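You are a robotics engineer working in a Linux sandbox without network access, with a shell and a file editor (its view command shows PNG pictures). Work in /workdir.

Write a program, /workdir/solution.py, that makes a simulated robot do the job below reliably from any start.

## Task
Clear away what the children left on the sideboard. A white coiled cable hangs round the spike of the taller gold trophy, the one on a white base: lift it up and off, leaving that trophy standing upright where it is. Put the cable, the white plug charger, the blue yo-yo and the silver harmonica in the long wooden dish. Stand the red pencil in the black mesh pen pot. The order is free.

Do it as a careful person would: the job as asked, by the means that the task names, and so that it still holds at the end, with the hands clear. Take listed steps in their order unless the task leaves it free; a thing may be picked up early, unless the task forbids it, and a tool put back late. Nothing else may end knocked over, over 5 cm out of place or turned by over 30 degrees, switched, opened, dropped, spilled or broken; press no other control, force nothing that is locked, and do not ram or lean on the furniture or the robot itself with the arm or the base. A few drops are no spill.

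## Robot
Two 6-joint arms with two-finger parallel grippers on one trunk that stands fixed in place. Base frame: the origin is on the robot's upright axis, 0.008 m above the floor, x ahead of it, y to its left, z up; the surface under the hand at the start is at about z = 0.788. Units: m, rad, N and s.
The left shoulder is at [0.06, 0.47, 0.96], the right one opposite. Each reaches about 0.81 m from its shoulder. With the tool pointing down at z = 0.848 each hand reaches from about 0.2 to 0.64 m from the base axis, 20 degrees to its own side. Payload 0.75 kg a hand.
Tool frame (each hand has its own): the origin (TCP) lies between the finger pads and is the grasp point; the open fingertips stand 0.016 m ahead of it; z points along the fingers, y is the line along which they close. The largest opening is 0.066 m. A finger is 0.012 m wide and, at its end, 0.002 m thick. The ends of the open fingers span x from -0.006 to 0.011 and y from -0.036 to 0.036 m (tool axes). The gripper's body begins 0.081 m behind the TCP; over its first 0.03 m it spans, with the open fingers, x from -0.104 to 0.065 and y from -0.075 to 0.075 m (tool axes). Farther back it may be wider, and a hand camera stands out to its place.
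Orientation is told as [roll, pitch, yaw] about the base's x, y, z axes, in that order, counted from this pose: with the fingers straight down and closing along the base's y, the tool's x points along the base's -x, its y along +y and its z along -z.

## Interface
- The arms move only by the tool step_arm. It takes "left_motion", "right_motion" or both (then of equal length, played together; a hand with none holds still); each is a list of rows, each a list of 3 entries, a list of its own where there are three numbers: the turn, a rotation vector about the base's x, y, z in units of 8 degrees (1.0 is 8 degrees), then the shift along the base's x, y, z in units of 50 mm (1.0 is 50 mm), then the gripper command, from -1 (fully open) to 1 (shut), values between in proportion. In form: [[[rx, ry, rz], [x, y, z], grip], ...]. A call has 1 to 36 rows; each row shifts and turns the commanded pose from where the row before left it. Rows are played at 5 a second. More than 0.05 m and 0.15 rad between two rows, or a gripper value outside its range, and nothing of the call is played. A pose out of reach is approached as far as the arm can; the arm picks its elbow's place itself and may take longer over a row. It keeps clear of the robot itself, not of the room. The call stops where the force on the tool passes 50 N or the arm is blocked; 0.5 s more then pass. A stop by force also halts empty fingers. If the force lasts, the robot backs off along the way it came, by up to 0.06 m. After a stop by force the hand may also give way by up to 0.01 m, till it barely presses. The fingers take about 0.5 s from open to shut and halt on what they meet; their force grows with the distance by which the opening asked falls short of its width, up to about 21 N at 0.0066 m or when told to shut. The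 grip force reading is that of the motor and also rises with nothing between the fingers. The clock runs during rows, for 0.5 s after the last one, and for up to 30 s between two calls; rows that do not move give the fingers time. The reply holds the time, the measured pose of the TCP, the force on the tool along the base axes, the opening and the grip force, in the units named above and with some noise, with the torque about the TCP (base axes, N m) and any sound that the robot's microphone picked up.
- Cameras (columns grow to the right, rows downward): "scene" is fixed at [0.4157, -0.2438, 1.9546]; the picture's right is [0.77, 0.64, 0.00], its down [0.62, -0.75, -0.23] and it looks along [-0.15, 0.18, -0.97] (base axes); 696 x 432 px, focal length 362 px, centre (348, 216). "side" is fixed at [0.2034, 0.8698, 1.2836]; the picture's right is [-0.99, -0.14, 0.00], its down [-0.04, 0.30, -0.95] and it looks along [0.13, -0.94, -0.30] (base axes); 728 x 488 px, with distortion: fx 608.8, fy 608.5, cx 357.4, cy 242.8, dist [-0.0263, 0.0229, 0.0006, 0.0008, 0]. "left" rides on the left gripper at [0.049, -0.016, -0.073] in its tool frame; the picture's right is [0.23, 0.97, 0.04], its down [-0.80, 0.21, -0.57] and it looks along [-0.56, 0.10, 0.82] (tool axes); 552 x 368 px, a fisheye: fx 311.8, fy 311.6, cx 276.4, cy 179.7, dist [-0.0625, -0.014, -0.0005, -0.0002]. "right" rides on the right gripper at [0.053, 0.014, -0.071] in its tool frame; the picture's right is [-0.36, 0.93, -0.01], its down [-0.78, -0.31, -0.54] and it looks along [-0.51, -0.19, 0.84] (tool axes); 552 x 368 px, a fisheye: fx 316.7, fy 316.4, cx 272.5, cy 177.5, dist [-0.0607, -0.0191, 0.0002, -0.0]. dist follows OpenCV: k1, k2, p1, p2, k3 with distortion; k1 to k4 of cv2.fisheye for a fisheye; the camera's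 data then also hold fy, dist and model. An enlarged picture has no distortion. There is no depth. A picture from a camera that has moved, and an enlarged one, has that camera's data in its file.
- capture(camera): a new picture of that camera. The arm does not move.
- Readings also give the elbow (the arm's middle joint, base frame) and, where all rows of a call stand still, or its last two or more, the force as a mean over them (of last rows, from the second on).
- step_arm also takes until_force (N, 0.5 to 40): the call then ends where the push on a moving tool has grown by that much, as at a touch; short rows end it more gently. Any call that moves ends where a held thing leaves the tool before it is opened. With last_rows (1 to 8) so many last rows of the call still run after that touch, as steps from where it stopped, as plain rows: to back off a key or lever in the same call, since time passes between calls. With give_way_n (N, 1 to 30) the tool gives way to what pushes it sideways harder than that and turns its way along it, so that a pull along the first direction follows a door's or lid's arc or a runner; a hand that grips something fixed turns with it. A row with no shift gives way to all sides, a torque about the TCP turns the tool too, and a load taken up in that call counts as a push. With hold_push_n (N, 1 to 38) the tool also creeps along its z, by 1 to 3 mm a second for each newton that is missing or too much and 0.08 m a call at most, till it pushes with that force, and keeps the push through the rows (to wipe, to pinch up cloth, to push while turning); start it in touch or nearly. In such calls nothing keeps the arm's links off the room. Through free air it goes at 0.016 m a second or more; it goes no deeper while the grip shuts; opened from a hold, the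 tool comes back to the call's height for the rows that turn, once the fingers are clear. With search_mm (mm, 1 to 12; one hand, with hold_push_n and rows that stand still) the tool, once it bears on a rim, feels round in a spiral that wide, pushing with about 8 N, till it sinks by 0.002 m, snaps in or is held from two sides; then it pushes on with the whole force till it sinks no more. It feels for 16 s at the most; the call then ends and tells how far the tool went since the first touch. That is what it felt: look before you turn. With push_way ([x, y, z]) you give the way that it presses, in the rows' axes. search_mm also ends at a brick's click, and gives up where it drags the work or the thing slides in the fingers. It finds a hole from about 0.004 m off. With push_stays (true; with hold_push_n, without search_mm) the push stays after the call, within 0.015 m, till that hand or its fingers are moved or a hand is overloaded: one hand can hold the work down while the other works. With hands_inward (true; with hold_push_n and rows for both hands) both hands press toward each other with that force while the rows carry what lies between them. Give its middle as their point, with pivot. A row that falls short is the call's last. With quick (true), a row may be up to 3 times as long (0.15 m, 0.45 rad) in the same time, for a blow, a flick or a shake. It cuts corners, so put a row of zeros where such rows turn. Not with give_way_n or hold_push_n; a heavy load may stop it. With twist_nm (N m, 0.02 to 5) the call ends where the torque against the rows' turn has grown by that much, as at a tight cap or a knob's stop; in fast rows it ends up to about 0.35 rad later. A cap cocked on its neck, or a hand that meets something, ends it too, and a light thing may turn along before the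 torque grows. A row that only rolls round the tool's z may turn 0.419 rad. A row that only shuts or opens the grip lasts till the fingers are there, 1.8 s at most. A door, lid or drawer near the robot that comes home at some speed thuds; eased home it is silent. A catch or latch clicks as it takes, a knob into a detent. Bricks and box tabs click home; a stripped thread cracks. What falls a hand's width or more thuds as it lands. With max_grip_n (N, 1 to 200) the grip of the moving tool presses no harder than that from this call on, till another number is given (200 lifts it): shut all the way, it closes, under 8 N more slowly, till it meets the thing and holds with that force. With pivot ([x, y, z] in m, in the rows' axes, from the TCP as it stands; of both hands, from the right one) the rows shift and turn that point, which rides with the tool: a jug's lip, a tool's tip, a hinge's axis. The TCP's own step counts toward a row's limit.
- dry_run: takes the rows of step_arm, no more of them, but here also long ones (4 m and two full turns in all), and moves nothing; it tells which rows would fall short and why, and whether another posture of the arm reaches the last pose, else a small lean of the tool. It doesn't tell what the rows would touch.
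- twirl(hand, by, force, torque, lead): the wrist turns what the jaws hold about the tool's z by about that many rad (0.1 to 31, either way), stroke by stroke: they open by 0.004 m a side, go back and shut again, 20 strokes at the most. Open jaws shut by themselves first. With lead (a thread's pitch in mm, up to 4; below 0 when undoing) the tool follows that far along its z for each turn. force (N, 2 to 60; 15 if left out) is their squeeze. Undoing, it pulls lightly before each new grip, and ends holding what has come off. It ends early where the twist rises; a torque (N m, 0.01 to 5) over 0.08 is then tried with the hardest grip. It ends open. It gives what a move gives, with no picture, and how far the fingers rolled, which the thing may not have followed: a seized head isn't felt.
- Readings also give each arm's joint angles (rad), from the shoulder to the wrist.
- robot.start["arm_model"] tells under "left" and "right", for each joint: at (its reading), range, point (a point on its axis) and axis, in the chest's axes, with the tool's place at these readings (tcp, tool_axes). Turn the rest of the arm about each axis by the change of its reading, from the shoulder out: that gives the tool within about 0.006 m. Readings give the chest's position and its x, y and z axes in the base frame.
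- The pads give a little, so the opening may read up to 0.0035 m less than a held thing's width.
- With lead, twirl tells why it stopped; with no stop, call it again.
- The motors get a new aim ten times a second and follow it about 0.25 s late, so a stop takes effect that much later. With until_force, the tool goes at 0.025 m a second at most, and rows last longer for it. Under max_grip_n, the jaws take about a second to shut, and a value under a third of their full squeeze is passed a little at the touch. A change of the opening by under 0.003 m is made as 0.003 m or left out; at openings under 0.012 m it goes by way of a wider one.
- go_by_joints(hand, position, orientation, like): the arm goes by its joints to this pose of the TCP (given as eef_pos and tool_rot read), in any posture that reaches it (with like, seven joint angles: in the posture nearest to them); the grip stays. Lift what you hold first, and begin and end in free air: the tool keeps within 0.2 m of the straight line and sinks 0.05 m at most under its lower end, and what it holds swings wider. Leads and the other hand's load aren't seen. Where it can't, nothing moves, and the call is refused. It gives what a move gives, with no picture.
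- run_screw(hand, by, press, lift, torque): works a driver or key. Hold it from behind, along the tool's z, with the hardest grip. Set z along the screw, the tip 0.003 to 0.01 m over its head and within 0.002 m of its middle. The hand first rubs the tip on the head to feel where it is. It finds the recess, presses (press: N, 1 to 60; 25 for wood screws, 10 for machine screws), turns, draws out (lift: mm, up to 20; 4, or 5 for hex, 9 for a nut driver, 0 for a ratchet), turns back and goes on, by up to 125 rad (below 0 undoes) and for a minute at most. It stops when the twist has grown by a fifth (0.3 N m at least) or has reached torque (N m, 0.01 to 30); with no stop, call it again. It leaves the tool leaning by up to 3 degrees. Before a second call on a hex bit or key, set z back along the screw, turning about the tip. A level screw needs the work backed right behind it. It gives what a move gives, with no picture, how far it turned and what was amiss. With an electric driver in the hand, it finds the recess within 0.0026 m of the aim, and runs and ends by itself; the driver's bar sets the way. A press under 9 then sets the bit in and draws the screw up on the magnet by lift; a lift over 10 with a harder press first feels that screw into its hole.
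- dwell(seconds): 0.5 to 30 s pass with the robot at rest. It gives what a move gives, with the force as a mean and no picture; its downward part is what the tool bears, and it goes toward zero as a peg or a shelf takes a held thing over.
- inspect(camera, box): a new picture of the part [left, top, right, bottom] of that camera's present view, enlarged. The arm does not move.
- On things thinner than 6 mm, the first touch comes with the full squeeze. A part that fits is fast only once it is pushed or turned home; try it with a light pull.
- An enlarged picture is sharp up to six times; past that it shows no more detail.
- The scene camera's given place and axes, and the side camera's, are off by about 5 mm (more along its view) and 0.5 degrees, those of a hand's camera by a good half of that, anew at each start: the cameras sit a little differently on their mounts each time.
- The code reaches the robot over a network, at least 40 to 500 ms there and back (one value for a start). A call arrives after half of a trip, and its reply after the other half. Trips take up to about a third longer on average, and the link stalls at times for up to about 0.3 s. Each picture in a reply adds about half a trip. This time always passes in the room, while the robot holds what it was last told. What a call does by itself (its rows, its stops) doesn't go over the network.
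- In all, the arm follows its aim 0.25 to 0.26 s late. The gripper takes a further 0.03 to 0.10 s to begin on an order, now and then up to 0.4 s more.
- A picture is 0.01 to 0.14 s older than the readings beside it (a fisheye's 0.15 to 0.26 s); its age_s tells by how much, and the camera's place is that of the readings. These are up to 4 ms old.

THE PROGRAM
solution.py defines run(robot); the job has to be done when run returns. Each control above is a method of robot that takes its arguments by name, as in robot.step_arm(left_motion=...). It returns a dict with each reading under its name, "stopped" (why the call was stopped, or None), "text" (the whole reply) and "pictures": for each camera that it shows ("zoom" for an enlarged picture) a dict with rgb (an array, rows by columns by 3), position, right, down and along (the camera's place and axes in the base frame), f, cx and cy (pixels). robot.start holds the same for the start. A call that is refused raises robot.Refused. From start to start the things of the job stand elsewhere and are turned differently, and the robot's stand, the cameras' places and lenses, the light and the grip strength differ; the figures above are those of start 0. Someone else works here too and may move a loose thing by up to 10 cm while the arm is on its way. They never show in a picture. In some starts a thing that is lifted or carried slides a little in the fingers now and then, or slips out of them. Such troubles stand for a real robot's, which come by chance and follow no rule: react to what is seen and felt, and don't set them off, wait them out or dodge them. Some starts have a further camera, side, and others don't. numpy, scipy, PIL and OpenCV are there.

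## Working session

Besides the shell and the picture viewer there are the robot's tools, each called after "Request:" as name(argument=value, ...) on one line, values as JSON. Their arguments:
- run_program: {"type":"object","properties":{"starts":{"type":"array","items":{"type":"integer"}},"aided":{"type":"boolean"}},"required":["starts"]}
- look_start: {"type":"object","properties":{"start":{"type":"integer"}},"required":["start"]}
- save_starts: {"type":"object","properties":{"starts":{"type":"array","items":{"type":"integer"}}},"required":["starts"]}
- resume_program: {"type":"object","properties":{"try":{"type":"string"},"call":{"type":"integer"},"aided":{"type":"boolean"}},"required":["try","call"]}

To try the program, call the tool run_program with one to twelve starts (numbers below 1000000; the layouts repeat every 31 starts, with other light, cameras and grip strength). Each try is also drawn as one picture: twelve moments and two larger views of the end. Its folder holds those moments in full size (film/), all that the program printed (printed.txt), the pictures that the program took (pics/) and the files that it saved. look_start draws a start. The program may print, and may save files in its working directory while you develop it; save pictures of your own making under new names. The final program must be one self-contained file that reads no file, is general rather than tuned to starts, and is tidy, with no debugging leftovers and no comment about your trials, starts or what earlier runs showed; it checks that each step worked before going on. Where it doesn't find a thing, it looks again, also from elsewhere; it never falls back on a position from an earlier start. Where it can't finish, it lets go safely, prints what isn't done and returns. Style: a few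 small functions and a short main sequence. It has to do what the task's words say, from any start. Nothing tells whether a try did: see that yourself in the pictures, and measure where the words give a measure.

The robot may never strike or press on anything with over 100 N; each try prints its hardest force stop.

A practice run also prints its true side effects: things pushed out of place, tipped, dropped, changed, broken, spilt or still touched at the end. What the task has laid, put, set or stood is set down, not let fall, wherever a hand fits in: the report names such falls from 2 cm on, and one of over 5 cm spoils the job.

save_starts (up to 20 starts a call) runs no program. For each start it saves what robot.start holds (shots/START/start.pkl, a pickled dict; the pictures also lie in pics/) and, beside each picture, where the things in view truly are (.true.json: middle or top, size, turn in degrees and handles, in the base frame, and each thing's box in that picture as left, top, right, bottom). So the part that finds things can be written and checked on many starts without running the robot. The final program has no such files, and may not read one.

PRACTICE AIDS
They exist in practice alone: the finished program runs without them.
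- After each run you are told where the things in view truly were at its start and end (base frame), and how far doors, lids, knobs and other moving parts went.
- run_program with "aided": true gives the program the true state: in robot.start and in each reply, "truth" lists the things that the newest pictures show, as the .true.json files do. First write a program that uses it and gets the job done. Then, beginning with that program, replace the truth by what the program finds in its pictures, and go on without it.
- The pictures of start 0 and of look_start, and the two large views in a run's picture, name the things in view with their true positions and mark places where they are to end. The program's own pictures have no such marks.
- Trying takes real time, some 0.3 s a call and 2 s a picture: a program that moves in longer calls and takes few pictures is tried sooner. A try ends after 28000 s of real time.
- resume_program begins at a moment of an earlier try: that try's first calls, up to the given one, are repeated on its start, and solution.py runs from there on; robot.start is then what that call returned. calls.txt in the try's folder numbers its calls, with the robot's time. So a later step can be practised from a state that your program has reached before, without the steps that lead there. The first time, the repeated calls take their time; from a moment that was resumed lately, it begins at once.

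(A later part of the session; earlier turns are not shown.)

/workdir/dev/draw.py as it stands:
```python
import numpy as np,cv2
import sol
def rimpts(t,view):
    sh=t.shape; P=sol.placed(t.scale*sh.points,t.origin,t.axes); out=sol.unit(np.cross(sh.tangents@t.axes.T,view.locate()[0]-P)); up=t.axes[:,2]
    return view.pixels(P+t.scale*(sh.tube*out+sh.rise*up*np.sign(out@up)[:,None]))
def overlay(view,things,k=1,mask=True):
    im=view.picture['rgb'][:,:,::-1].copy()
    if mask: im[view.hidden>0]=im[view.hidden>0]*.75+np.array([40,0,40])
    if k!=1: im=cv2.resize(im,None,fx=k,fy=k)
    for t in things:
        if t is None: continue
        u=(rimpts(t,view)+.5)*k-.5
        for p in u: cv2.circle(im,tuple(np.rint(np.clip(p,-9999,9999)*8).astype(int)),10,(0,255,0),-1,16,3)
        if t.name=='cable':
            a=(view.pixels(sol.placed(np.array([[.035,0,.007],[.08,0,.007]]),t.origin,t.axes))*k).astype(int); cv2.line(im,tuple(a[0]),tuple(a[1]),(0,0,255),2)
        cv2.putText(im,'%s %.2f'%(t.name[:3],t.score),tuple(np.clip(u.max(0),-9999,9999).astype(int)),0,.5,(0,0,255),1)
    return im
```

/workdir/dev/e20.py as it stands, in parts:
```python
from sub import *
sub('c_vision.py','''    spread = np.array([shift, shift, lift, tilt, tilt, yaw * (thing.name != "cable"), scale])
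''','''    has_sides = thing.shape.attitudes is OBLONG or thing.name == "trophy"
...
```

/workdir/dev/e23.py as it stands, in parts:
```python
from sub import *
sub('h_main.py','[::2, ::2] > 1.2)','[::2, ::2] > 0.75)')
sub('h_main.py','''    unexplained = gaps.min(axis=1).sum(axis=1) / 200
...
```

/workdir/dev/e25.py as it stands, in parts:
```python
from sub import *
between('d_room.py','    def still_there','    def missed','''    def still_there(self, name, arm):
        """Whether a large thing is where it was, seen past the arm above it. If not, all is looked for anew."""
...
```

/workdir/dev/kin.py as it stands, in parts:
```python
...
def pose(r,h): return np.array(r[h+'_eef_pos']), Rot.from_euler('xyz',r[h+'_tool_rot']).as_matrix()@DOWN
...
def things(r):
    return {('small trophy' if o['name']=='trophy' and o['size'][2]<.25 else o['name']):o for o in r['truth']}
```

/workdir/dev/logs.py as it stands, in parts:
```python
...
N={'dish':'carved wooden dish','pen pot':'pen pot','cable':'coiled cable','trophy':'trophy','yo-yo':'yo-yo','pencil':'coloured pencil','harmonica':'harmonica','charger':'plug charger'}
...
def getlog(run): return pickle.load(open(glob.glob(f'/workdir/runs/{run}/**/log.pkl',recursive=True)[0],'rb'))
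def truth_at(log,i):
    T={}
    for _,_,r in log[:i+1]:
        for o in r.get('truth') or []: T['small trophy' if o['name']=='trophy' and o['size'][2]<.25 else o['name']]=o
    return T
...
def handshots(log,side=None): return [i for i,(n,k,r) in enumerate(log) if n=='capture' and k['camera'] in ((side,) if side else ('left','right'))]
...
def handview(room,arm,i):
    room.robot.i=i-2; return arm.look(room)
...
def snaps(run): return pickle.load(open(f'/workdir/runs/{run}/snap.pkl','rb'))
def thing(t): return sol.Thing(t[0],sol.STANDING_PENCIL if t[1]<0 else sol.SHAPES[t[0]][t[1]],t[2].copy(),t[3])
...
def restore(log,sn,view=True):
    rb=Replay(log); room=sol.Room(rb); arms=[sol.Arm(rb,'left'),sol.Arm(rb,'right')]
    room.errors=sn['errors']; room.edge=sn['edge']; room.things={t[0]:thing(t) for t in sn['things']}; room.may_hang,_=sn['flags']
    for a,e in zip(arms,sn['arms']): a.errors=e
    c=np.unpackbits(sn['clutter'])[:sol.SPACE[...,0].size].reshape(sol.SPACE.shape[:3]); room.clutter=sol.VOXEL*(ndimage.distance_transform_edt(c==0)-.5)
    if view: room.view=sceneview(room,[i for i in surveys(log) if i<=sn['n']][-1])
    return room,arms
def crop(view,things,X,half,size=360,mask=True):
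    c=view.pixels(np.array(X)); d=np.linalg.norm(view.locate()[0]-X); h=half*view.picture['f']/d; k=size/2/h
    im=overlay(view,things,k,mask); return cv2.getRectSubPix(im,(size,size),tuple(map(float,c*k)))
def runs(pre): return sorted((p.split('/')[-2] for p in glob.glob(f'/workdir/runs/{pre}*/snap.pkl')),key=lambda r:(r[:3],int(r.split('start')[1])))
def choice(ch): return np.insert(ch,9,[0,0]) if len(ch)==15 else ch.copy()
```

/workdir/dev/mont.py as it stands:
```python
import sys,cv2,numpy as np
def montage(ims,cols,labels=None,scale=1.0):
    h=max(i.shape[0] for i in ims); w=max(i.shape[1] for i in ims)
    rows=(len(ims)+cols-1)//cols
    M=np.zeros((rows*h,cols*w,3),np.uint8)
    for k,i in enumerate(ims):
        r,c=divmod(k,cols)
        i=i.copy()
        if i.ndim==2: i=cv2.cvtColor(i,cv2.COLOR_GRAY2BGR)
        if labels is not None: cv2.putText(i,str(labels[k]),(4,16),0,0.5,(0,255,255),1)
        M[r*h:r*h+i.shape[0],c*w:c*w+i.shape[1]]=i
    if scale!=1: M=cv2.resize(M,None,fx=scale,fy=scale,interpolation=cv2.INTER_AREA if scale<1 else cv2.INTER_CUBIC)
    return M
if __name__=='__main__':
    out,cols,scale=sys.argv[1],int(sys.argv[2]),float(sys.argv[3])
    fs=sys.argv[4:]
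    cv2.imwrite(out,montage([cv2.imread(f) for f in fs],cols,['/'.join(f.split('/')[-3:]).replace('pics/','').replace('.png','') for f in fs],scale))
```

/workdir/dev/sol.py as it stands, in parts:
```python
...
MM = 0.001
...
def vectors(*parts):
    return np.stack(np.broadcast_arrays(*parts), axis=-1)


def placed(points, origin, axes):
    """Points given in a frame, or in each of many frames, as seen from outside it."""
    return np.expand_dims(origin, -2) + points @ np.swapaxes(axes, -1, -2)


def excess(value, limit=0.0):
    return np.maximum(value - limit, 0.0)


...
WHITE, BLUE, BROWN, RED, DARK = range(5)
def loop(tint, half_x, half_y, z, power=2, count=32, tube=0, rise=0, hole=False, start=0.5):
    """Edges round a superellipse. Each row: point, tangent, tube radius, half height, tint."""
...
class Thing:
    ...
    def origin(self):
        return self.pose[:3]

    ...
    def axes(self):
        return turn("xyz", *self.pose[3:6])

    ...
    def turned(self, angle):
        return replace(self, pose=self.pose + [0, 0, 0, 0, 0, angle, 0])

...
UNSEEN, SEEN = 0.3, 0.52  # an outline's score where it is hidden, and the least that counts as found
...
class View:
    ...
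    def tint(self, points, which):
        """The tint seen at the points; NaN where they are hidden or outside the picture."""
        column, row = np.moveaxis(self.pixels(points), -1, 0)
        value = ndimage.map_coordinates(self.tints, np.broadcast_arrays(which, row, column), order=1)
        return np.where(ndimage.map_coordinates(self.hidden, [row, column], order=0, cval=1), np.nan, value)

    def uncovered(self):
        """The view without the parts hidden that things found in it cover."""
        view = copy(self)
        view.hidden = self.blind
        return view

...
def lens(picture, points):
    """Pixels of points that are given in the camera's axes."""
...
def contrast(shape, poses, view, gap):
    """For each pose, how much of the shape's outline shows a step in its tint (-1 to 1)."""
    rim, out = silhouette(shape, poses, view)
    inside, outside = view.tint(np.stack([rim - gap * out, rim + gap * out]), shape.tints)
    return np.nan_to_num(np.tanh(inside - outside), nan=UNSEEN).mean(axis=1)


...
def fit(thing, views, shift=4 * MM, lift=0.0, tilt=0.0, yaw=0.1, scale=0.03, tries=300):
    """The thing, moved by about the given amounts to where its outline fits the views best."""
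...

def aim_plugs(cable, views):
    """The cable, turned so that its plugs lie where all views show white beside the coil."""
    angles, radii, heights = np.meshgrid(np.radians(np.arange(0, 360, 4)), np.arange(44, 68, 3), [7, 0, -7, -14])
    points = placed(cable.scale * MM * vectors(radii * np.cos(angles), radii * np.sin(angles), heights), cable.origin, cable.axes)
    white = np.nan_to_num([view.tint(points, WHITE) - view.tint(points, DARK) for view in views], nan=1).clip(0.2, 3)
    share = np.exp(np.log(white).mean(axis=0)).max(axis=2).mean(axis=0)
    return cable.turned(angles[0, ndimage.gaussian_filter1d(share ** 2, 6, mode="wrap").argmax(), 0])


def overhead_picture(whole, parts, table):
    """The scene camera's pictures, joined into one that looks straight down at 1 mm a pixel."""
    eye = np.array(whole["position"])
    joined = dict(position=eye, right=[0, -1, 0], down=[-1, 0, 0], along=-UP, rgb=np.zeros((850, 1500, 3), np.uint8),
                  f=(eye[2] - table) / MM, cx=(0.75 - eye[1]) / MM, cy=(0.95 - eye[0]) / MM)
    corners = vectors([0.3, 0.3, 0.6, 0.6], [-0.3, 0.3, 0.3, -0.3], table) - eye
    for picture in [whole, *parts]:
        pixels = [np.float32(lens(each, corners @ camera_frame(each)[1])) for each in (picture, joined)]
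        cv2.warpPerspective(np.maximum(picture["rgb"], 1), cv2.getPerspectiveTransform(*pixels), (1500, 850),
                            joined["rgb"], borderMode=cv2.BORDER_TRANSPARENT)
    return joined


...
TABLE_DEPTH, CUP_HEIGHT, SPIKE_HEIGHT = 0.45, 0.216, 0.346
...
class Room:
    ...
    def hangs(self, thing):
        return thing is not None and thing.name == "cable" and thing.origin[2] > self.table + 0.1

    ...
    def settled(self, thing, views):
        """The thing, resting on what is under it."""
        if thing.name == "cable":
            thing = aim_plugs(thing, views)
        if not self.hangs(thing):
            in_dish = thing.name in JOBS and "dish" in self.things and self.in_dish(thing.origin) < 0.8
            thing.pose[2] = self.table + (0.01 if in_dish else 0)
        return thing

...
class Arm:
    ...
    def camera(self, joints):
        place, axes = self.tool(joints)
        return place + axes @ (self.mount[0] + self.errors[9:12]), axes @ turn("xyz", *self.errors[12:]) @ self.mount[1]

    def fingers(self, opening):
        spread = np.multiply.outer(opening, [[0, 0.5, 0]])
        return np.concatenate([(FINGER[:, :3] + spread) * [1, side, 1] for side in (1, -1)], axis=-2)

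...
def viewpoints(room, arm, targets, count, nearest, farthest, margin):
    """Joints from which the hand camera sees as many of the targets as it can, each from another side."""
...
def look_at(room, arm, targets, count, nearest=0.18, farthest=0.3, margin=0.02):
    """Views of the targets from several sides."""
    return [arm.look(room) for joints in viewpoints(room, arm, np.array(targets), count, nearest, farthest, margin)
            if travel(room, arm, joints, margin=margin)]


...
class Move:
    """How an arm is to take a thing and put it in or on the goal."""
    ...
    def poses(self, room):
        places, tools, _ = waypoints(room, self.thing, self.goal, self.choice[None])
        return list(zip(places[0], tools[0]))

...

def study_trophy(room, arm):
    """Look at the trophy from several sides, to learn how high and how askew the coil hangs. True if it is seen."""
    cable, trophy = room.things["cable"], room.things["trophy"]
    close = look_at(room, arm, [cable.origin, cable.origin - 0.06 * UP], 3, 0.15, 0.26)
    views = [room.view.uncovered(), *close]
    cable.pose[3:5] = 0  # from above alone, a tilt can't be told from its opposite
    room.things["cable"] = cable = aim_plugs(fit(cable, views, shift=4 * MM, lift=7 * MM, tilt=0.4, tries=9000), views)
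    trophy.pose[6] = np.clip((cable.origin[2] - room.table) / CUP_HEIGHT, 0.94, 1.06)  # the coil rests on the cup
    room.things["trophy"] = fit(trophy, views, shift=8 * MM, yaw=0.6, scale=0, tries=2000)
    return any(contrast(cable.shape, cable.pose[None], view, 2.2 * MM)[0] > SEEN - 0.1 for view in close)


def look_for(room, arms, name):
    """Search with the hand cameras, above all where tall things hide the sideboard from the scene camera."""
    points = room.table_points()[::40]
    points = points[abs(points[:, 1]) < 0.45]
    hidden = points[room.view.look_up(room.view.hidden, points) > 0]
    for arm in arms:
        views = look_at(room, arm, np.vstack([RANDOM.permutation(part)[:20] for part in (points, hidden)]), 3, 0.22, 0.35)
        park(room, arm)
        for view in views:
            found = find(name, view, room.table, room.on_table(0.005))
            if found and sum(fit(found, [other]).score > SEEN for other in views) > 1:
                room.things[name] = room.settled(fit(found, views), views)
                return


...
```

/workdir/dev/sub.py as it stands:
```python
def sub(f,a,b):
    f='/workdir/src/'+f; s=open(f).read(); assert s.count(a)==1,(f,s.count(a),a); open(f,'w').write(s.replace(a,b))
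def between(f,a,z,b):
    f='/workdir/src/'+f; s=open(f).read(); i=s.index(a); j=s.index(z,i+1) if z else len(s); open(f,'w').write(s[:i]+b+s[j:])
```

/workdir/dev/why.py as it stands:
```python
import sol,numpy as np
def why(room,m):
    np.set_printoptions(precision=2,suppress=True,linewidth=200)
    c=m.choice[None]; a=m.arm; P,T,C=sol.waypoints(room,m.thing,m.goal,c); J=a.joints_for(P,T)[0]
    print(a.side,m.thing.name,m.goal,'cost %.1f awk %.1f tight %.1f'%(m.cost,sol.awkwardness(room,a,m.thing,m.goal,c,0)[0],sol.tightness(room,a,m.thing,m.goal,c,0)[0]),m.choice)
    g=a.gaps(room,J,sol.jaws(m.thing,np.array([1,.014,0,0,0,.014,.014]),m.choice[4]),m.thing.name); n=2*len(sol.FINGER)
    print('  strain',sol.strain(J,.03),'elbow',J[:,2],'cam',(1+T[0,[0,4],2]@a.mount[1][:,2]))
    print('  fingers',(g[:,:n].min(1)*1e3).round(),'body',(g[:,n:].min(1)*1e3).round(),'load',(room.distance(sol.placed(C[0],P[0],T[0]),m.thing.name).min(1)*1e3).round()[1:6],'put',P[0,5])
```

View /workdir/view/m1.png

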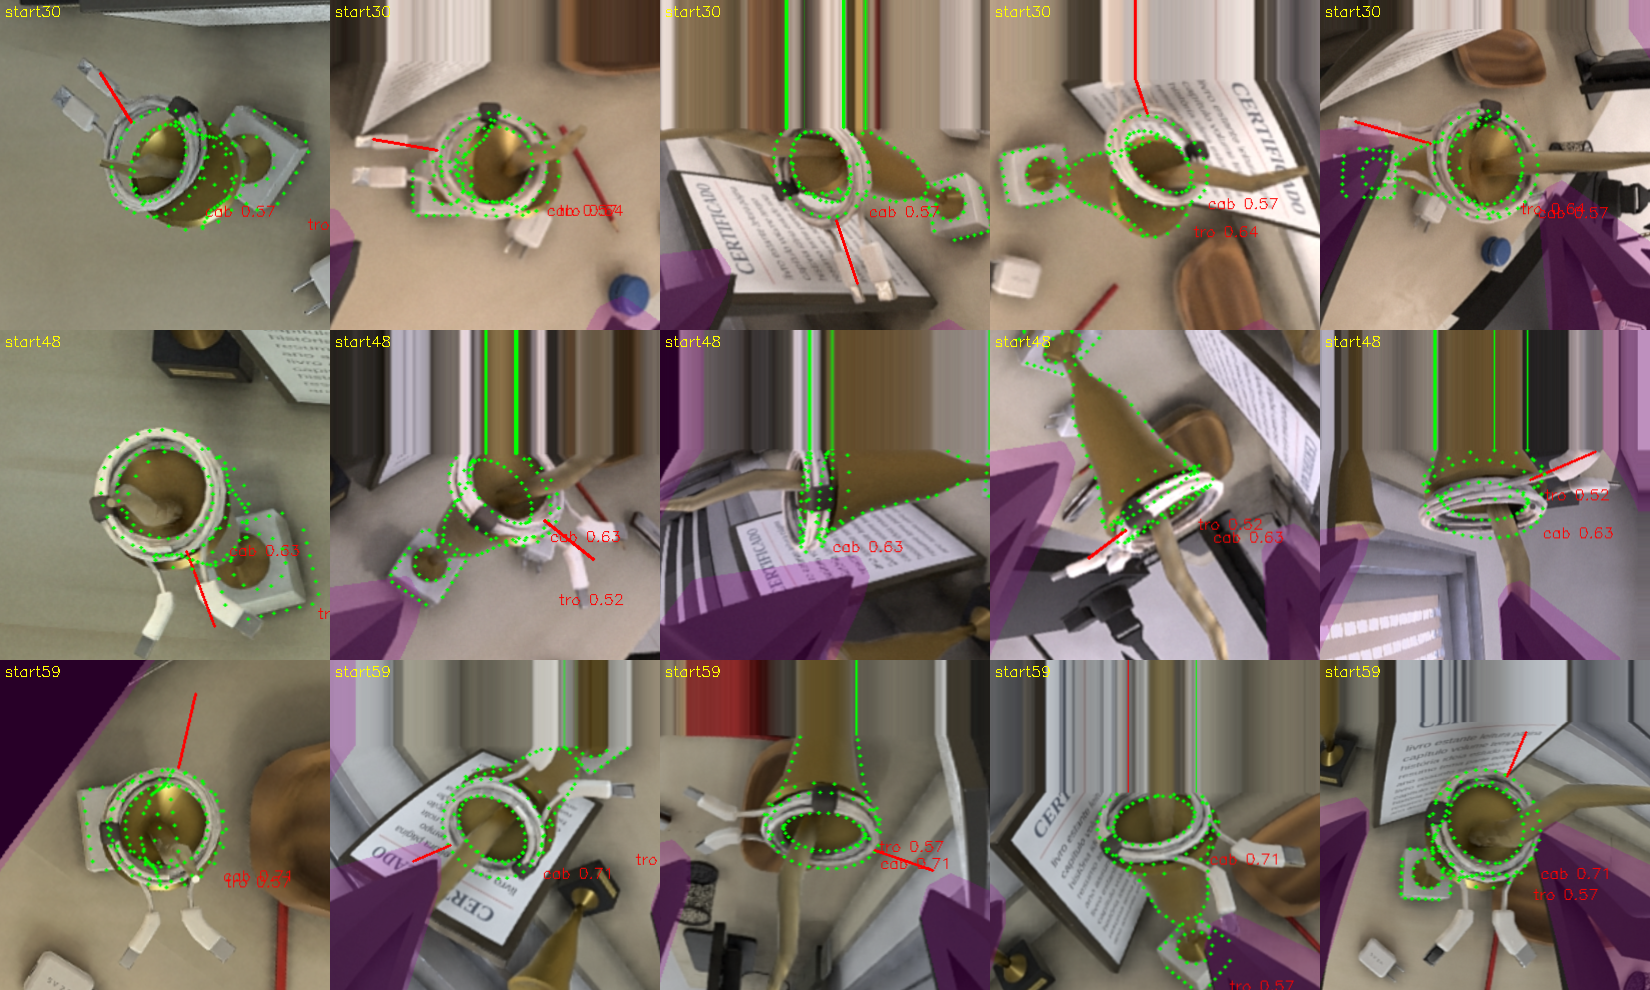

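```bash
cd /workdir/dev && cat > t28.py <<'E'
from logs import *
from sol import *
from logs import ndimage
def aim(cable,views,lo,hi,nan,sig,pw,mode):
    angles, radii, heights = np.meshgrid(np.radians(np.arange(0, 360, 4)), np.arange(44, 68, 3), [7, 0, -7, -14])
    points = placed(cable.scale * MM * vectors(radii * np.cos(angles), radii * np.sin(angles), heights), cable.origin, cable.axes)
    white = np.nan_to_num([view.tint(points, WHITE) - view.tint(points, DARK) for view in views], nan=nan).clip(lo, hi)
    w=np.exp(np.log(white).mean(axis=0)) if mode=='geo' else white.min(axis=0)
    share = w.max(axis=2).mean(axis=0)
    return cable.turned(angles[0, ndimage.gaussian_filter1d(share ** pw, sig, mode="wrap").argmax(), 0])
V=[(.2,3,1,6,2,'geo'),(.05,2,1,6,2,'geo'),(.02,2,1,6,1,'geo'),(.02,2,.5,7,2,'geo'),(0,3,1,6,2,'min'),(0,2,1,7,1,'min')]
for run in [r for p in sys.argv[1:] for r in runs(p)]:
    log=getlog(run); SN=snaps(run); mv=[k for k,s in enumerate(SN) if s['tag']=='move' and s['move'][1][0]=='cable']
    line=run
    for k in mv[:2]:
        room,arms=restore(log,SN[k]); c=room.things['cable']; views=[room.view.uncovered()]
        if room.hangs(c): views+=[handview(room,arms[0],i) for i in [i for i in handshots(log,'left') if i<=SN[k]['n']][-3:]]
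        d=np.array(truth_at(log,SN[k]['n'])['coiled cable']['centre'])-c.origin; a0=np.arctan2(d[1],d[0])
        line+=' | %s %2.0f '%('H' if room.hangs(c) else 'f',np.hypot(*d[:2])*1e3)+' '.join('%4.0f'%((np.degrees(np.arctan2(*aim(c,views,*v).axes[1::-1,0])-a0)+180)%360-180) for v in V)
    print(line,flush=True)
E
python3 t28.py 009 010 012; cat > t29.py <<'E'
from logs import *
from why import why
run=sys.argv[1]; log=getlog(run); SN=snaps(run)
for sn in SN:
    if sn['tag']=='move' and sn['move'][1][0]==sys.argv[2]:
        room,arms=restore(log,sn,False); side,th,goal,ch,cost=sn['move']; m=sol.Move(arms[side=='right'],thing(th),goal,choice(ch),cost); why(room,m)
        P,A=m.poses(room)[1]; t=room.things['trophy']; print('tips rel trophy',(sol.placed(m.arm.fingers(np.array(.023))[[0,1,14,15]],P,A)-t.origin)*1e3/t.scale,(m.thing.origin-t.origin)*1e3/t.scale); break
E
python3 t29.py 012_start30 cable
```

```text
009_start4 | H 17   -7   -7   -7   -3    5    1 | H 15    8   48   60   16   60   64
009_start5 | H 21    6   10   10   10    6   10 | f 20   -7   -7   -7   -7   -7   -7
009_start7 | H 15   14   14   18   14   10   14 | f 11   15   15    7   11   15    3
009_start10 | H 20  129  129  133  129    5  129 | f 20  -10  -10  -26  -14  -10  -38
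009_start11 | H 23    4    4   -1    4    8    4 | f 23   -6   -6  122   -6   -6  122
009_start12 | H 18    5    5    5    5    5    1 | f 14  -11  -11  -11  -11  -11   -7
009_start13 | H 17   12   12   12   12   12   12
009_start14 | H 20    8    8    8    8   12    8 | f 24   13   17   25   17   13   29
010_start15 | H 18   -2   -2   -2   -2   -2   -2 | f 18   -0    4    8    4   -0   12
010_start16 | H 22    1    1    5    5   -3    5 | f 18   -9   -5   -1   -5   -5   -1
010_start19 | H 19   -2   -2   -7   -2   -2   -2 | f 17    2    2   10    2    2   10
010_start20 | H 18   -0   -4   -4   -4   -4   -4 | f 20    6    6   10    6   10   10
010_start21 | H 14   76   76   80   72  120  120 | f 16    7   11   11   11    7   11
010_start22 | H 16 -152 -144 -144 -148 -148 -144 | f 17   11   15   15   15   11   19
010_start23 | H 13   -6  -10  -10   -6   -6  -10 | f 15   -9   -9   -9   -9   -9   -9
010_start24 | H 18    3    3    3    3    3    3 | f 20    4    0   -4    0    4   -4
010_start25 | H 17    1   -3   -7   -3    5    1 | f 14   -9   -9  -13   -9   -9  -13
010_start26 | H 12    4    8    8    8    4    8 | f 15    4    4   -0    4    4   -0
010_start27 | H 19  -17  -13  -13  -17  -21  -13 | f 15   11   11   11   11   11   11
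010_start29 | H 19    3   -1   -1   -1    3   -1 | f 19    1    1    1    1    1    1
012_start16 | H 22   -5   -5   -1  -10  -18  -10 | f 16  -13  -13   -5   -9  -13   -1
012_start22 | H 15 -162 -162 -162 -166 -146 -154 | f 12    0    0   -4    0    0   -4
012_start30 | H 24  -20  -20  -24  -20  -15  -20 | f 12    6    2    2    2    6    2
012_start32 | H 20    8    8    8    8   12    8 | f 22   10   10   18   10   10   22
012_start33 | H 20   13   13   17   13   13   13 | f 18   10   10   10   10   10   10
012_start37 | H 15   -0  128  128   -0   -0   -0 | f 13   -1   -5   -9   -5   -1  -13
012_start39 | H 18  -29   67   71   59   67   67 | f 19   16   16   16   12   16   12
012_start40 | H 15   11   15 -121   11   19 -121 | f 13    6    6    2    6    6    6
012_start48 | H 21  -13  -13  -17  -13  -13  -17 | f 15   11   11   15   11   11   19
012_start49 | H 14    7    7    3    7   11    7 | f 13   -6   -6  -10   -6   -6  -10
012_start59 | H 13  177  173  173  173  -91  -87 | f 14   20   24   24   24   24   24
012_start65 | H 17   -0   -4   -4   -0    4   -0 | f 15   -2   -2   -2   -2   -2   -2
left cable table cost 3.5 awk 1.9 tight 1.6 [ 1.59 -0.07 -0.89  0.07 -0.02  0.01 -0.26 -0.03 -0.09 -0.   -0.   -0.53 -0.41 -0.13  0.09 -0.04  0.14]
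  strain [0. 0. 0. 0. 0. 0. 0.] elbow [1.56 1.6  1.59 1.32 0.77 0.81 0.96] cam [0.24 0.  ]
  fingers [30.  5.  7. 32. 61. 21. 77.] body [51. 21. 21. 87. 44. 27. 33.] load [-5.  9. 29. 40. 39.] put [ 0.39 -0.13  0.82]
tips rel trophy [[ 18.38  24.26 213.14]
 [ 24.04  22.47 217.53]
 [ 35.11  39.69 197.89]
 [ 40.76  37.9  202.27]] [  6.25  13.75 216.  ]
```

```bash
cd /workdir/dev && cat > v28.py <<'E'
from logs import *
import copy
ims=[];lab=[]
for run in sys.argv[1:]:
    log=getlog(run); SN=snaps(run); k=[k for k,s in enumerate(SN) if s['tag']=='move' and s['move'][1][0]=='cable'][0]
    room,arms=restore(log,SN[k]); c=room.things['cable']; views=[room.view.uncovered()]+[handview(room,arms[0],i) for i in [i for i in handshots(log,'left') if i<=SN[k]['n']][-3:]]
    for v in views:
        ims.append(crop(v,[c],c.origin,.1,220)); lab.append(run[4:])
        w=copy.copy(v); t=(v.tints[0]-v.tints[4]).clip(0,3)*85; w.picture=dict(v.picture,rgb=np.uint8(np.dstack([t]*3))); ims.append(crop(w,[],c.origin,.1,220)); lab.append('')
cv2.imwrite('../view/m1.png',montage(ims,8,lab))
E
python3 v28.py 009_start10 010_start21 010_start22 012_start59 012_start39
```

```text
(no output)
```

View /workdir/view/m1.png

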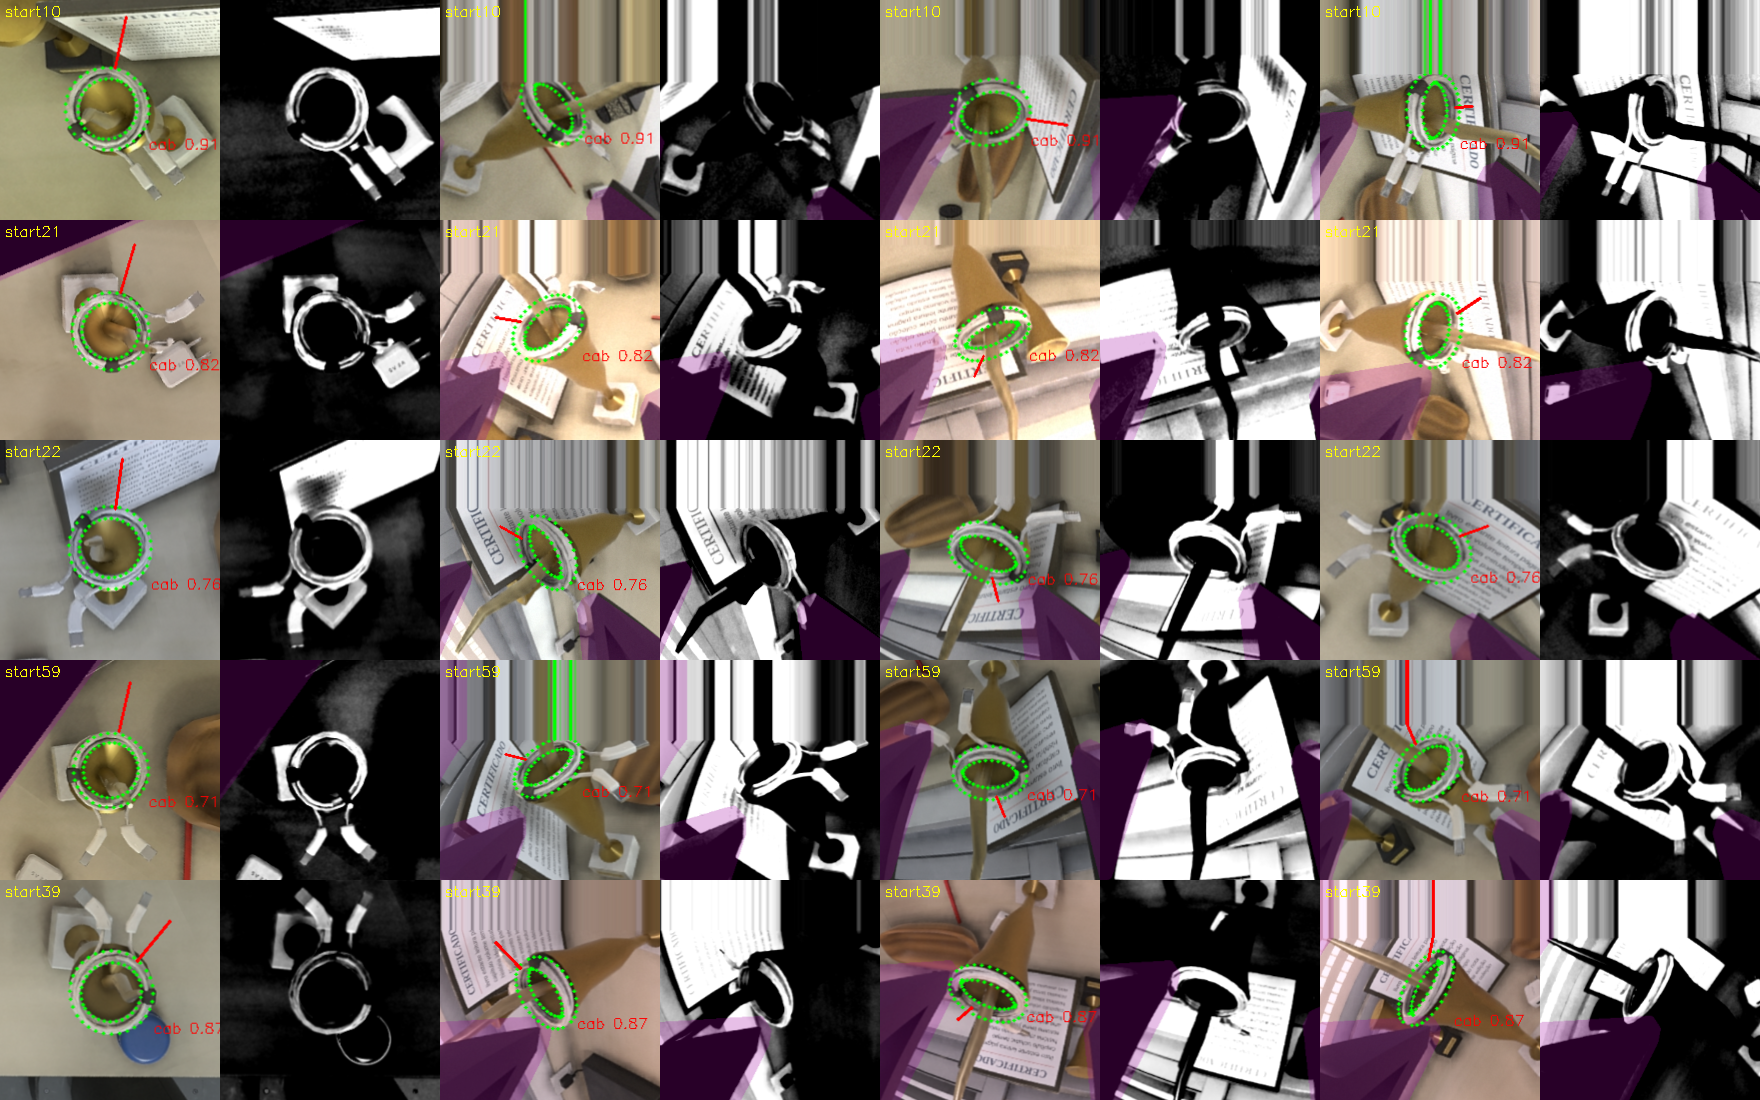

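```bash
cd /workdir/dev && cat > t30.py <<'E'
from logs import *
from sol import *
from logs import ndimage
def aim(cable,views):
    angles, radii = np.meshgrid(np.radians(np.arange(0, 360, 3)), np.r_[28, 31, 44:70:3])
    points = placed(cable.scale * MM * vectors(radii * np.cos(angles), radii * np.sin(angles), 8), cable.origin, cable.axes)
    white, dark, brown = (np.nan_to_num([view.tint(points, tint) for view in views]) for tint in (WHITE, DARK, BROWN))
    strap = ndimage.gaussian_filter1d((dark - excess(brown)).clip(0, 2)[:, :2].mean(axis=(0, 1)), 2, mode="wrap")
    plugs = ndimage.gaussian_filter1d((white - dark).clip(0, 2)[:, 2:].mean(axis=(0, 1)), 7, mode="wrap")
    return angles[0],strap,plugs
for run in [r for p in sys.argv[1:] for r in runs(p)]:
    log=getlog(run); SN=snaps(run); mv=[k for k,s in enumerate(SN) if s['tag']=='move' and s['move'][1][0]=='cable']
    line='%-8s'%run[4:]
    for k in mv[:2]+[len(SN)-1]:
        room,arms=restore(log,SN[k]); c=room.things.get('cable'); views=[room.view.uncovered()]
        if c is None: continue
        d=np.array(truth_at(log,SN[k]['n'])['coiled cable']['centre'])-c.origin; d=d@c.axes; a0=np.arctan2(d[1],d[0])
        VS=[views]
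        if room.hangs(c): VS+=[views+[handview(room,arms[0],i) for i in [i for i in handshots(log,'left') if i<=SN[k]['n']][-3:]]]
        for vs in VS:
            A,s,p=aim(c,vs); j=s.argmax(); s2=np.roll(s,-j)[10:-10].max()
            line+=' | %s%d %4.0f s %.2f/%.2f p %.2f/%.2f'%('H' if room.hangs(c) else 'f',len(vs),(np.degrees(a0-A[j])+180)%360-180,s[j],s2,p[(j+30)%120],p[j-30])
    print(line,flush=True)
E
python3 t30.py 009 010 012
```

```text
start4   | H1   85 s 1.21/0.16 p 0.44/0.35 | H4   82 s 1.40/0.34 p 0.75/0.21 | H1   88 s 1.22/0.15 p 0.53/0.24 | H4   85 s 1.44/0.34 p 0.39/0.16 | f1  101 s 1.61/0.12 p 1.15/0.02
start5   | H1   84 s 1.53/0.86 p 0.59/0.08 | H4   78 s 1.66/0.79 p 0.78/0.25 | f1  100 s 1.68/0.38 p 0.60/0.03 | f1   95 s 1.73/0.92 p 0.91/0.59
start7   | H1   82 s 1.70/0.74 p 0.53/0.04 | H4   91 s 1.39/0.62 p 0.60/0.64 | f1   93 s 1.59/0.33 p 0.67/0.08 | f1   66 s 1.64/0.94 p 1.31/0.00
start10  | H1   95 s 1.77/0.45 p 0.64/0.24 | H4   92 s 1.70/0.81 p 0.82/0.68 | f1  100 s 1.80/0.44 p 0.57/0.01 | f1   95 s 1.04/0.42 p 1.15/0.00
start11  | H1   79 s 1.61/0.56 p 0.53/0.13 | H4   91 s 1.55/0.63 p 0.55/0.24 | f1  105 s 1.63/0.54 p 0.49/0.39 | f1  114 s 1.31/0.79 p 0.69/0.00
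start12  | H1   93 s 1.84/0.97 p 0.47/0.04 | H4   96 s 1.73/0.61 p 0.42/0.80 | f1  -76 s 1.96/0.56 p 0.40/0.46 | f1  -65 s 1.95/0.61 p 0.00/1.14
start13  | H1   97 s 1.36/0.22 p 0.56/0.10 | H4  103 s 0.71/0.40 p 0.72/0.13 | f1   95 s 1.80/0.73 p 0.48/0.18
start14  | H1   73 s 1.24/0.18 p 0.79/0.09 | H4   79 s 1.26/0.35 p 0.83/1.09 | f1   86 s 1.50/0.77 p 0.62/0.07 | f1   89 s 1.19/0.65 p 0.65/0.00
start15  | H1   86 s 1.59/0.30 p 0.67/0.02 | H4   83 s 1.03/0.34 p 0.79/0.43 | f1   93 s 1.53/0.62 p 0.58/0.24 | f1  109 s 1.72/0.42 p 1.21/0.00
start16  | H1  104 s 1.80/0.95 p 0.85/0.08 | H4  101 s 1.68/0.70 p 0.82/0.54 | f1   99 s 1.61/0.42 p 0.54/0.05 | f1   92 s 0.92/0.49 p 0.99/0.00
start19  | H1   96 s 1.73/0.51 p 0.68/0.06 | H4  102 s 1.67/0.60 p 0.77/0.40 | f1   97 s 1.72/0.25 p 0.56/0.03 | f1   81 s 1.33/0.00 p 0.95/0.06
start20  | H1   87 s 1.63/0.52 p 0.44/0.03 | H4   84 s 1.29/0.67 p 0.72/0.18 | f1   84 s 1.88/1.07 p 0.47/0.04 | f1   94 s 1.12/0.63 p 0.77/0.00
start21  | H1   87 s 1.69/0.69 p 0.81/0.15 | H4   87 s 1.43/0.44 p 0.90/0.66 | f1   92 s 1.59/0.99 p 0.49/0.01 | f1   45 s 1.50/0.38 p 0.63/0.17
start22  | H1   98 s 1.81/0.46 p 0.77/1.05 | H4  104 s 1.50/0.69 p 0.68/1.24 | f1   79 s 1.42/0.57 p 0.58/0.14 | f1   99 s 0.83/0.23 p 1.13/0.00
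start23  | H1  103 s 1.26/0.43 p 0.73/0.12 | H4  100 s 1.04/0.65 p 0.78/0.06 | f1  108 s 1.60/0.27 p 0.44/0.22 | f1  115 s 1.30/0.37 p 1.32/0.00
start24  | H1   94 s 1.56/0.64 p 0.74/0.22 | H4   94 s 1.38/0.76 p 0.76/0.34 | f1   89 s 1.58/0.36 p 0.58/0.07 | f1   99 s 1.08/0.59 p 0.80/0.00
start25  | H1   88 s 1.39/1.26 p 0.53/0.63 | H4   88 s 1.19/0.66 p 0.88/0.22 | f1  102 s 1.77/0.71 p 0.49/0.26 | f1  124 s 1.65/0.12 p 1.09/0.02
start26  | H1   97 s 1.75/0.82 p 0.43/0.29 | H4   91 s 1.29/0.64 p 1.16/0.41 | f1   92 s 1.67/0.83 p 0.56/0.05 | f1   93 s 0.92/0.42 p 1.03/0.00
start27  | H1   98 s 1.66/0.39 p 1.07/0.01 | H4   95 s 1.15/0.40 p 0.88/0.51 | f1   79 s 1.68/0.38 p 0.62/0.25 | f1   39 s 1.22/0.03 p 0.97/0.31
start29  | H1   93 s 1.81/0.75 p 0.99/0.11 | H4   99 s 1.68/0.74 p 0.67/0.32 | f1   98 s 1.74/0.45 p 0.52/0.31 | f1   66 s 1.39/0.25 p 1.03/0.35
start16  | H1  106 s 1.83/1.31 p 0.83/0.08 | H4  100 s 1.67/0.87 p 0.92/0.38 | f1  106 s 1.59/0.26 p 0.52/0.04 | f1  101 s 1.25/0.16 p 0.87/0.38
start22  | H1   93 s 1.84/0.51 p 0.78/1.00 | H4   90 s 1.58/0.46 p 0.69/0.95 | f1   93 s 1.78/0.46 p 0.44/0.05 | f1   93 s 0.87/0.32 p 1.25/0.00
start30  | H1   81 s 0.52/0.39 p 0.68/0.11 | H4   87 s 1.40/0.35 p 1.18/0.06 | f1   90 s 1.65/0.85 p 0.48/0.45 | f1  109 s 0.85/0.40 p 0.92/0.00
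start32  | H1   86 s 1.72/1.01 p 0.88/0.16 | H4   89 s 1.55/0.81 p 0.66/0.46 | f1   89 s 1.56/0.42 p 0.55/0.23 | f1  116 s 1.05/0.38 p 0.87/0.00
start33  | H1   80 s 1.19/0.49 p 0.51/0.11 | H4   83 s 0.67/0.12 p 0.66/0.17 | f1   86 s 1.77/0.25 p 0.59/0.09 | f1   91 s 0.98/0.57 p 0.89/0.00
start37  | H1   96 s 1.29/0.86 p 0.55/0.07 | H4   99 s 1.44/0.66 p 0.66/0.77 | f1   97 s 1.67/0.60 p 0.68/0.14 | f1  105 s 0.82/0.63 p 1.12/0.00
start39  | H1   86 s 1.84/0.55 p 0.63/0.04 | H4   74 s 1.29/0.33 p 1.18/0.09 | f1   89 s 1.80/0.89 p 0.44/0.15 | f1   95 s 0.97/0.67 p 0.66/0.00
start40  | H1   82 s 1.46/0.23 p 0.56/0.14 | H4   79 s 1.52/0.87 p 0.52/0.43 | f1   84 s 1.78/0.50 p 0.52/0.11 | f1 -135 s 1.45/0.59 p 0.74/1.00
start48  | H1   83 s 0.94/0.48 p 0.65/0.20 | H4   89 s 1.17/0.36 p 0.73/0.20 | f1   88 s 1.45/0.33 p 0.60/0.24 | f1   60 s 1.51/0.13 p 1.05/0.00
start49  | H1   92 s 1.52/0.54 p 0.74/0.27 | H4   92 s 1.55/0.47 p 0.71/0.21 | f1   96 s 1.70/0.47 p 0.60/0.10 | f1   11 s 1.45/0.69 p 0.88/0.12
start59  | H1   75 s 0.83/0.47 p 0.60/0.44 | H4   84 s 1.07/0.27 p 0.72/1.37 | f1   85 s 1.52/0.41 p 0.57/0.20 | f1  104 s 1.17/0.35 p 1.14/0.00
start65  | H1   98 s 1.46/0.73 p 0.43/0.11 | H4   92 s 1.42/0.55 p 0.55/0.17 | f1   95 s 1.58/0.84 p 0.52/0.31 | f1   99 s 1.90/0.77 p 0.67/0.04
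```

```bash
cd /workdir/dev && cat > e26.py <<'E'
from sub import *
between('c_vision.py','def aim_plugs','def overhead_picture','''def aim_plugs(cable, views, either_way_up):
    """The cable, turned to its plugs: they show white beside the coil, a quarter turn on from its black strap."""
    angles, radii = np.meshgrid(np.radians(np.arange(0, 360, 3)), np.r_[28, 31, 44:70:3])
    rings = cable.scale * MM * vectors(radii * np.cos(angles), radii * np.sin(angles), 8)
    white, dark, brown = np.nan_to_num([[view.tint(placed(rings, cable.origin, cable.axes), tint) for view in views]
                                        for tint in (WHITE, DARK, BROWN)])
    strap = ndimage.gaussian_filter1d((dark - excess(brown)).clip(0, 2)[:, :2].mean(axis=(0, 1)), 3, mode="wrap")
    plugs = ndimage.gaussian_filter1d((white - dark).clip(0, 2)[:, 2:].mean(axis=(0, 1)), 7, mode="wrap")
    return cable.turned(angles[0, np.argmax(plugs + np.maximum(np.roll(strap, 30), np.roll(strap, -30) * either_way_up))])


''')
sub('d_room.py','aim_plugs(thing, views)','aim_plugs(thing, views, not self.hangs(thing))')
between('h_main.py','def study_trophy','def look_for','''def study_trophy(room, arm):
    """Look at the trophy from several sides, to learn how high and how askew the coil hangs. True if it is seen."""
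    cable, trophy = room.things["cable"], room.things["trophy"]
    close = look_at(room, arm, cable.origin + MM * loop(WHITE, 40, 40, 15, count=6)[:, :3], 3, 0.15, 0.26)
    views = [room.view.uncovered(), *close]
    cable.pose[3:5] = 0  # from above alone, a tilt can't be told from its opposite
    cable = fit(cable, views, shift=4 * MM, lift=7 * MM, tilt=0.4, tries=9000)
    room.things["cable"] = aim_plugs(cable, views, either_way_up=False)
    trophy.pose[6] = np.clip((cable.origin[2] - room.table) / CUP_HEIGHT, 0.94, 1.06)  # the coil rests on the cup
    room.things["trophy"] = fit(trophy, views, shift=8 * MM, yaw=0.6, scale=0, tries=2000)
    return any(contrast(cable.shape, cable.pose[None], view, 2.2 * MM)[0] > SEEN - 0.1 for view in close)


''')
E
python3 e26.py; ./build.sh; cat > t31.py <<'E'
from logs import *
from sol import MM,loop
for run in [r for p in sys.argv[1:] for r in runs(p)]:
    log=getlog(run); SN=snaps(run); k=[k for k,s in enumerate(SN) if s['tag']=='move' and s['move'][1][0]=='cable'][0]
    room,arms=restore(log,SN[k],False); c=room.things['cable']; line='%-8s'%run[4:]+str((c.origin[:2]*1e3).round())
    for tg in (np.array([c.origin,c.origin-.06*sol.UP]),c.origin+MM*loop(0,40,40,15,count=6)[:,:3]):
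        J=sol.viewpoints(room,arms[0],tg,3,.15,.26,.02); line+=' |'
        for j in J:
            e,A=arms[0].camera(j); d=e-c.origin; px=sol.lens(arms[0].picture,-d@A)
            line+=' (d%.0f el%.0f az%.0f px %.0f,%.0f)'%(np.linalg.norm(d)*1e3,np.degrees(np.arcsin(d[2]/np.linalg.norm(d))),np.degrees(np.arctan2(d[1],d[0]))%360,*px)
    print(line,flush=True)
E
python3 t31.py 012
```

```text
start16 [434. 224.] | (d216 el38 az250 px 185,86) (d200 el32 az154 px 349,72) (d210 el44 az244 px 158,35) | (d233 el41 az176 px 250,104) (d238 el38 az218 px 377,85) (d275 el43 az243 px 256,87)
start22 [506. 161.] | (d203 el41 az199 px 243,37) (d231 el50 az117 px 255,95) (d209 el23 az194 px 277,78) | (d201 el53 az134 px 339,64) (d223 el42 az202 px 212,97) (d275 el38 az108 px 223,59)
start30 [515. 227.] | (d211 el36 az100 px 359,68) (d206 el31 az118 px 362,112) (d204 el28 az57 px 290,122) | (d250 el41 az79 px 374,105) (d261 el40 az99 px 327,67) (d284 el42 az127 px 300,124)
start32 [417. 434.] | (d220 el27 az129 px 315,53) (d185 el38 az184 px 203,112) (d190 el39 az234 px 257,52) | (d251 el47 az165 px 266,90) (d236 el43 az206 px 285,82) (d230 el42 az206 px 311,120)
start33 [513. 208.] | (d267 el56 az74 px 281,65) (d217 el40 az198 px 294,105) (d234 el57 az237 px 194,54) | (d234 el35 az202 px 299,80) (d254 el44 az98 px 277,74) (d273 el38 az160 px 267,78)
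start37 [555. 385.] | (d185 el36 az97 px 329,40) (d226 el35 az195 px 236,46) (d253 el56 az215 px 330,90) | (d237 el41 az204 px 263,126) (d247 el41 az214 px 287,79) (d268 el54 az98 px 325,88)
start39 [386. 164.] | (d186 el33 az91 px 354,42) (d217 el53 az234 px 310,97) (d256 el61 az108 px 287,123) | (d248 el41 az79 px 279,99) (d242 el55 az215 px 260,103) (d239 el50 az144 px 308,105)
start40 [589. 289.] | (d257 el60 az90 px 276,80) (d172 el36 az131 px 209,52) (d216 el32 az198 px 249,43) | (d240 el43 az141 px 221,90) (d286 el40 az123 px 306,79) (d222 el47 az148 px 228,142)
start48 [570. 358.] | (d253 el63 az144 px 315,112) (d240 el32 az123 px 278,61) (d217 el35 az90 px 259,124) | (d224 el58 az110 px 297,125) (d213 el46 az113 px 317,121) (d242 el49 az168 px 308,114)
start49 [482. 110.] | (d215 el38 az127 px 300,116) (d189 el38 az151 px 294,128) (d230 el35 az226 px 178,80) | (d248 el46 az84 px 267,89) (d216 el40 az160 px 300,86) (d292 el39 az184 px 267,111)
start59 [534.  84.] | (d207 el48 az156 px 167,66) (d244 el33 az108 px 187,87) (d219 el35 az172 px 284,36) | (d275 el41 az76 px 258,90) (d217 el36 az155 px 265,79) (d275 el40 az85 px 212,71)
start65 [400. 236.] | (d221 el40 az204 px 270,124) (d203 el34 az103 px 226,42) (d226 el46 az137 px 276,57) | (d227 el49 az83 px 239,153) (d241 el48 az161 px 218,99) (d211 el40 az39 px 243,91)
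```

```bash
cd /workdir/dev && ls -la /tmp/rooms.pkl; cat mkrooms.py t7.py | head -60; cat > t32.py <<'E'
from logs import *
for run in [r for p in sys.argv[1:] for r in runs(p)]:
    log=getlog(run); S=snaps(run); last={}; line=''
    busy=[(s['n'],([e['n'] for e in S[k:] if e['tag']=='end']+[9999])[0],s['move'][1][0]) for k,s in enumerate(S) if s['tag']=='move']
    shut=[i for i,(n,k,r) in enumerate(log) if n=='step_arm' and list(k.values())[0][0][2]==1]
    for i,(n,k,r) in enumerate(log):
        for o in r.get('truth') or []:
            nm='small trophy' if o['name']=='trophy' and o['size'][2]<.25 else o['name']; c=np.array(o['centre'])
            if nm in last and nm in N.values() and np.linalg.norm(c-last[nm][1])>.02:
                j=last[nm][0]
                if not any(N[t]==nm and any(a<=s<=b for s in shut) and j<=b+8 and i>=a for a,b,t in busy):
                    line+=' | %d-%d %s from %s by %s yaw %.0f during %s'%(j,i,nm,(last[nm][1][:2]*1e3).round(),((c-last[nm][1])*1e3).round(),o.get('yaw',0)-last[nm][2],[t for a,b,t in busy if a<=i<=b+8])
            last[nm]=(i,c,o.get('yaw',0))
    if line: print(run,line)
E
python3 t32.py 00 01
```

```text
-rw-r--r-- 1 agent agent 110426872 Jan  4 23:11 /tmp/rooms.pkl
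from t7 import *
R={}
for s in S:
    room=getroom(s); room.robot=None; room.pic=room.view.picture; room.view=None; R[s]=(room,{n:(sol.SHAPES[n].index(t.shape),t.pose) for n,t in room.things.items()}); room.things={}
pickle.dump(R,open('/tmp/rooms.pkl','wb'))
from t4 import *
class Fake:
    def __init__(s,n): s.f,s.ts,_,_=tiles(n); s.start=load(n)
    def capture(s,camera): s.i=0; return {'pictures':{'scene':s.f}}
    def inspect(s,camera,box): s.i+=1; return {'pictures':{'zoom':s.f}}
_op=sol.overhead_picture
def getroom(s):
    rb=Fake(s); sol.overhead_picture=lambda w,p,t:_op(w,rb.ts,t)
    room=sol.Room(rb); room.survey(); return room
def roompic(room):
    v=room.view; im=overlay(v,room.things.values(),mask=False)
    for k,col in((2,(255,255,0)),(20,(255,0,255))):
        for p in v.pixels(sol.SPACE[:,:,0][room.clutter[:,:,k]<0]+sol.UP*room.table): cv2.circle(im,(int(p[0])+k//8,int(p[1])),1,col,-1)
    y=np.array([-.7,.7]); e=v.pixels(sol.vectors(room.edge[0]+room.edge[1]*y,y,room.table)).astype(int); cv2.line(im,tuple(e[0]),tuple(e[1]),(0,0,255),1)
    return im[150:790,100:1350]
if __name__=='__main__':
  ims=[]
  for s in S:
    t0=time.time(); T=truth(s); room=getroom(s); line=''
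    for n in N:
        t=room.things.get(n)
        if t is None: line+=f' | {n} NONE'; continue
        tr=T[N[n]]
        line+=' |%s%s %.2f %3.0f %3.0f'%(n[:3],'' if t.shape is sol.SHAPES[n][0] else '*',t.score,*(t.pose[:2]-tr['centre'][:2])*1e3)
    print(s,line,'%.1fs'%(time.time()-t0),room.robot.i)
    ims.append(roompic(room))
  cv2.imwrite('../view/m1.png',montage(ims,3,S,.53))
008_start0  | 69-70 yo-yo from [282.  27.] by [ 21. -61.   0.] yaw -2 during ['yo-yo']
008_start6  | 69-70 yo-yo from [336. 220.] by [-31. -51.   0.] yaw 0 during ['yo-yo']
009_start5  | 104-105 yo-yo from [359.  65.] by [  5. -33.   0.] yaw 0 during ['yo-yo'] | 105-106 yo-yo from [364.  32.] by [  5. -35.   0.] yaw 0 during ['yo-yo']
009_start7  | 84-85 trophy from [560. 317.] by [ 29. -53.   4.] yaw 2 during ['cable'] | 112-113 trophy from [589. 270.] by [-36.  76.  -5.] yaw -322 during ['yo-yo']
009_start10  | 107-108 yo-yo from [381. 268.] by [ 55. -17.   0.] yaw -1 during ['yo-yo']
009_start12  | 200-201 coiled cable from [304. -72.] by [ 12. -12.  20.] yaw 0 during ['harmonica'] | 201-202 coiled cable from [316. -84.] by [ 98. -25.  16.] yaw 0 during ['harmonica'] | 201-202 coloured pencil from [405. -57.] by [78. -8.  0.] yaw 22 during ['harmonica'] | 202-203 coiled cable from [ 414. -109.] by [-48.  -4. -54.] yaw 0 during ['harmonica']
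010_start22  | 129-130 plug charger from [399. 243.] by [36. 58.  0.] yaw 344 during ['yo-yo', 'charger'] | 130-131 plug charger from [435. 301.] by [13. 19.  0.] yaw -2 during ['charger']
010_start23  | 129-130 plug charger from [425. 255.] by [-34.  86.   0.] yaw 1 during ['charger']
010_start27  | 130-131 plug charger from [308.  24.] by [-24. -19.   0.] yaw 1 during ['charger']
012_start48  | 127-128 plug charger from [493. 226.] by [16. 48.  0.] yaw 0 during ['yo-yo', 'charger']
012_start49  | 241-242 plug charger from [ 615. -236.] by [-22.  10.   0.] yaw -5 during ['harmonica']
012_start59  | 126-127 coloured pencil from [434. -29.] by [48.  4.  0.] yaw 13 during ['yo-yo']
```

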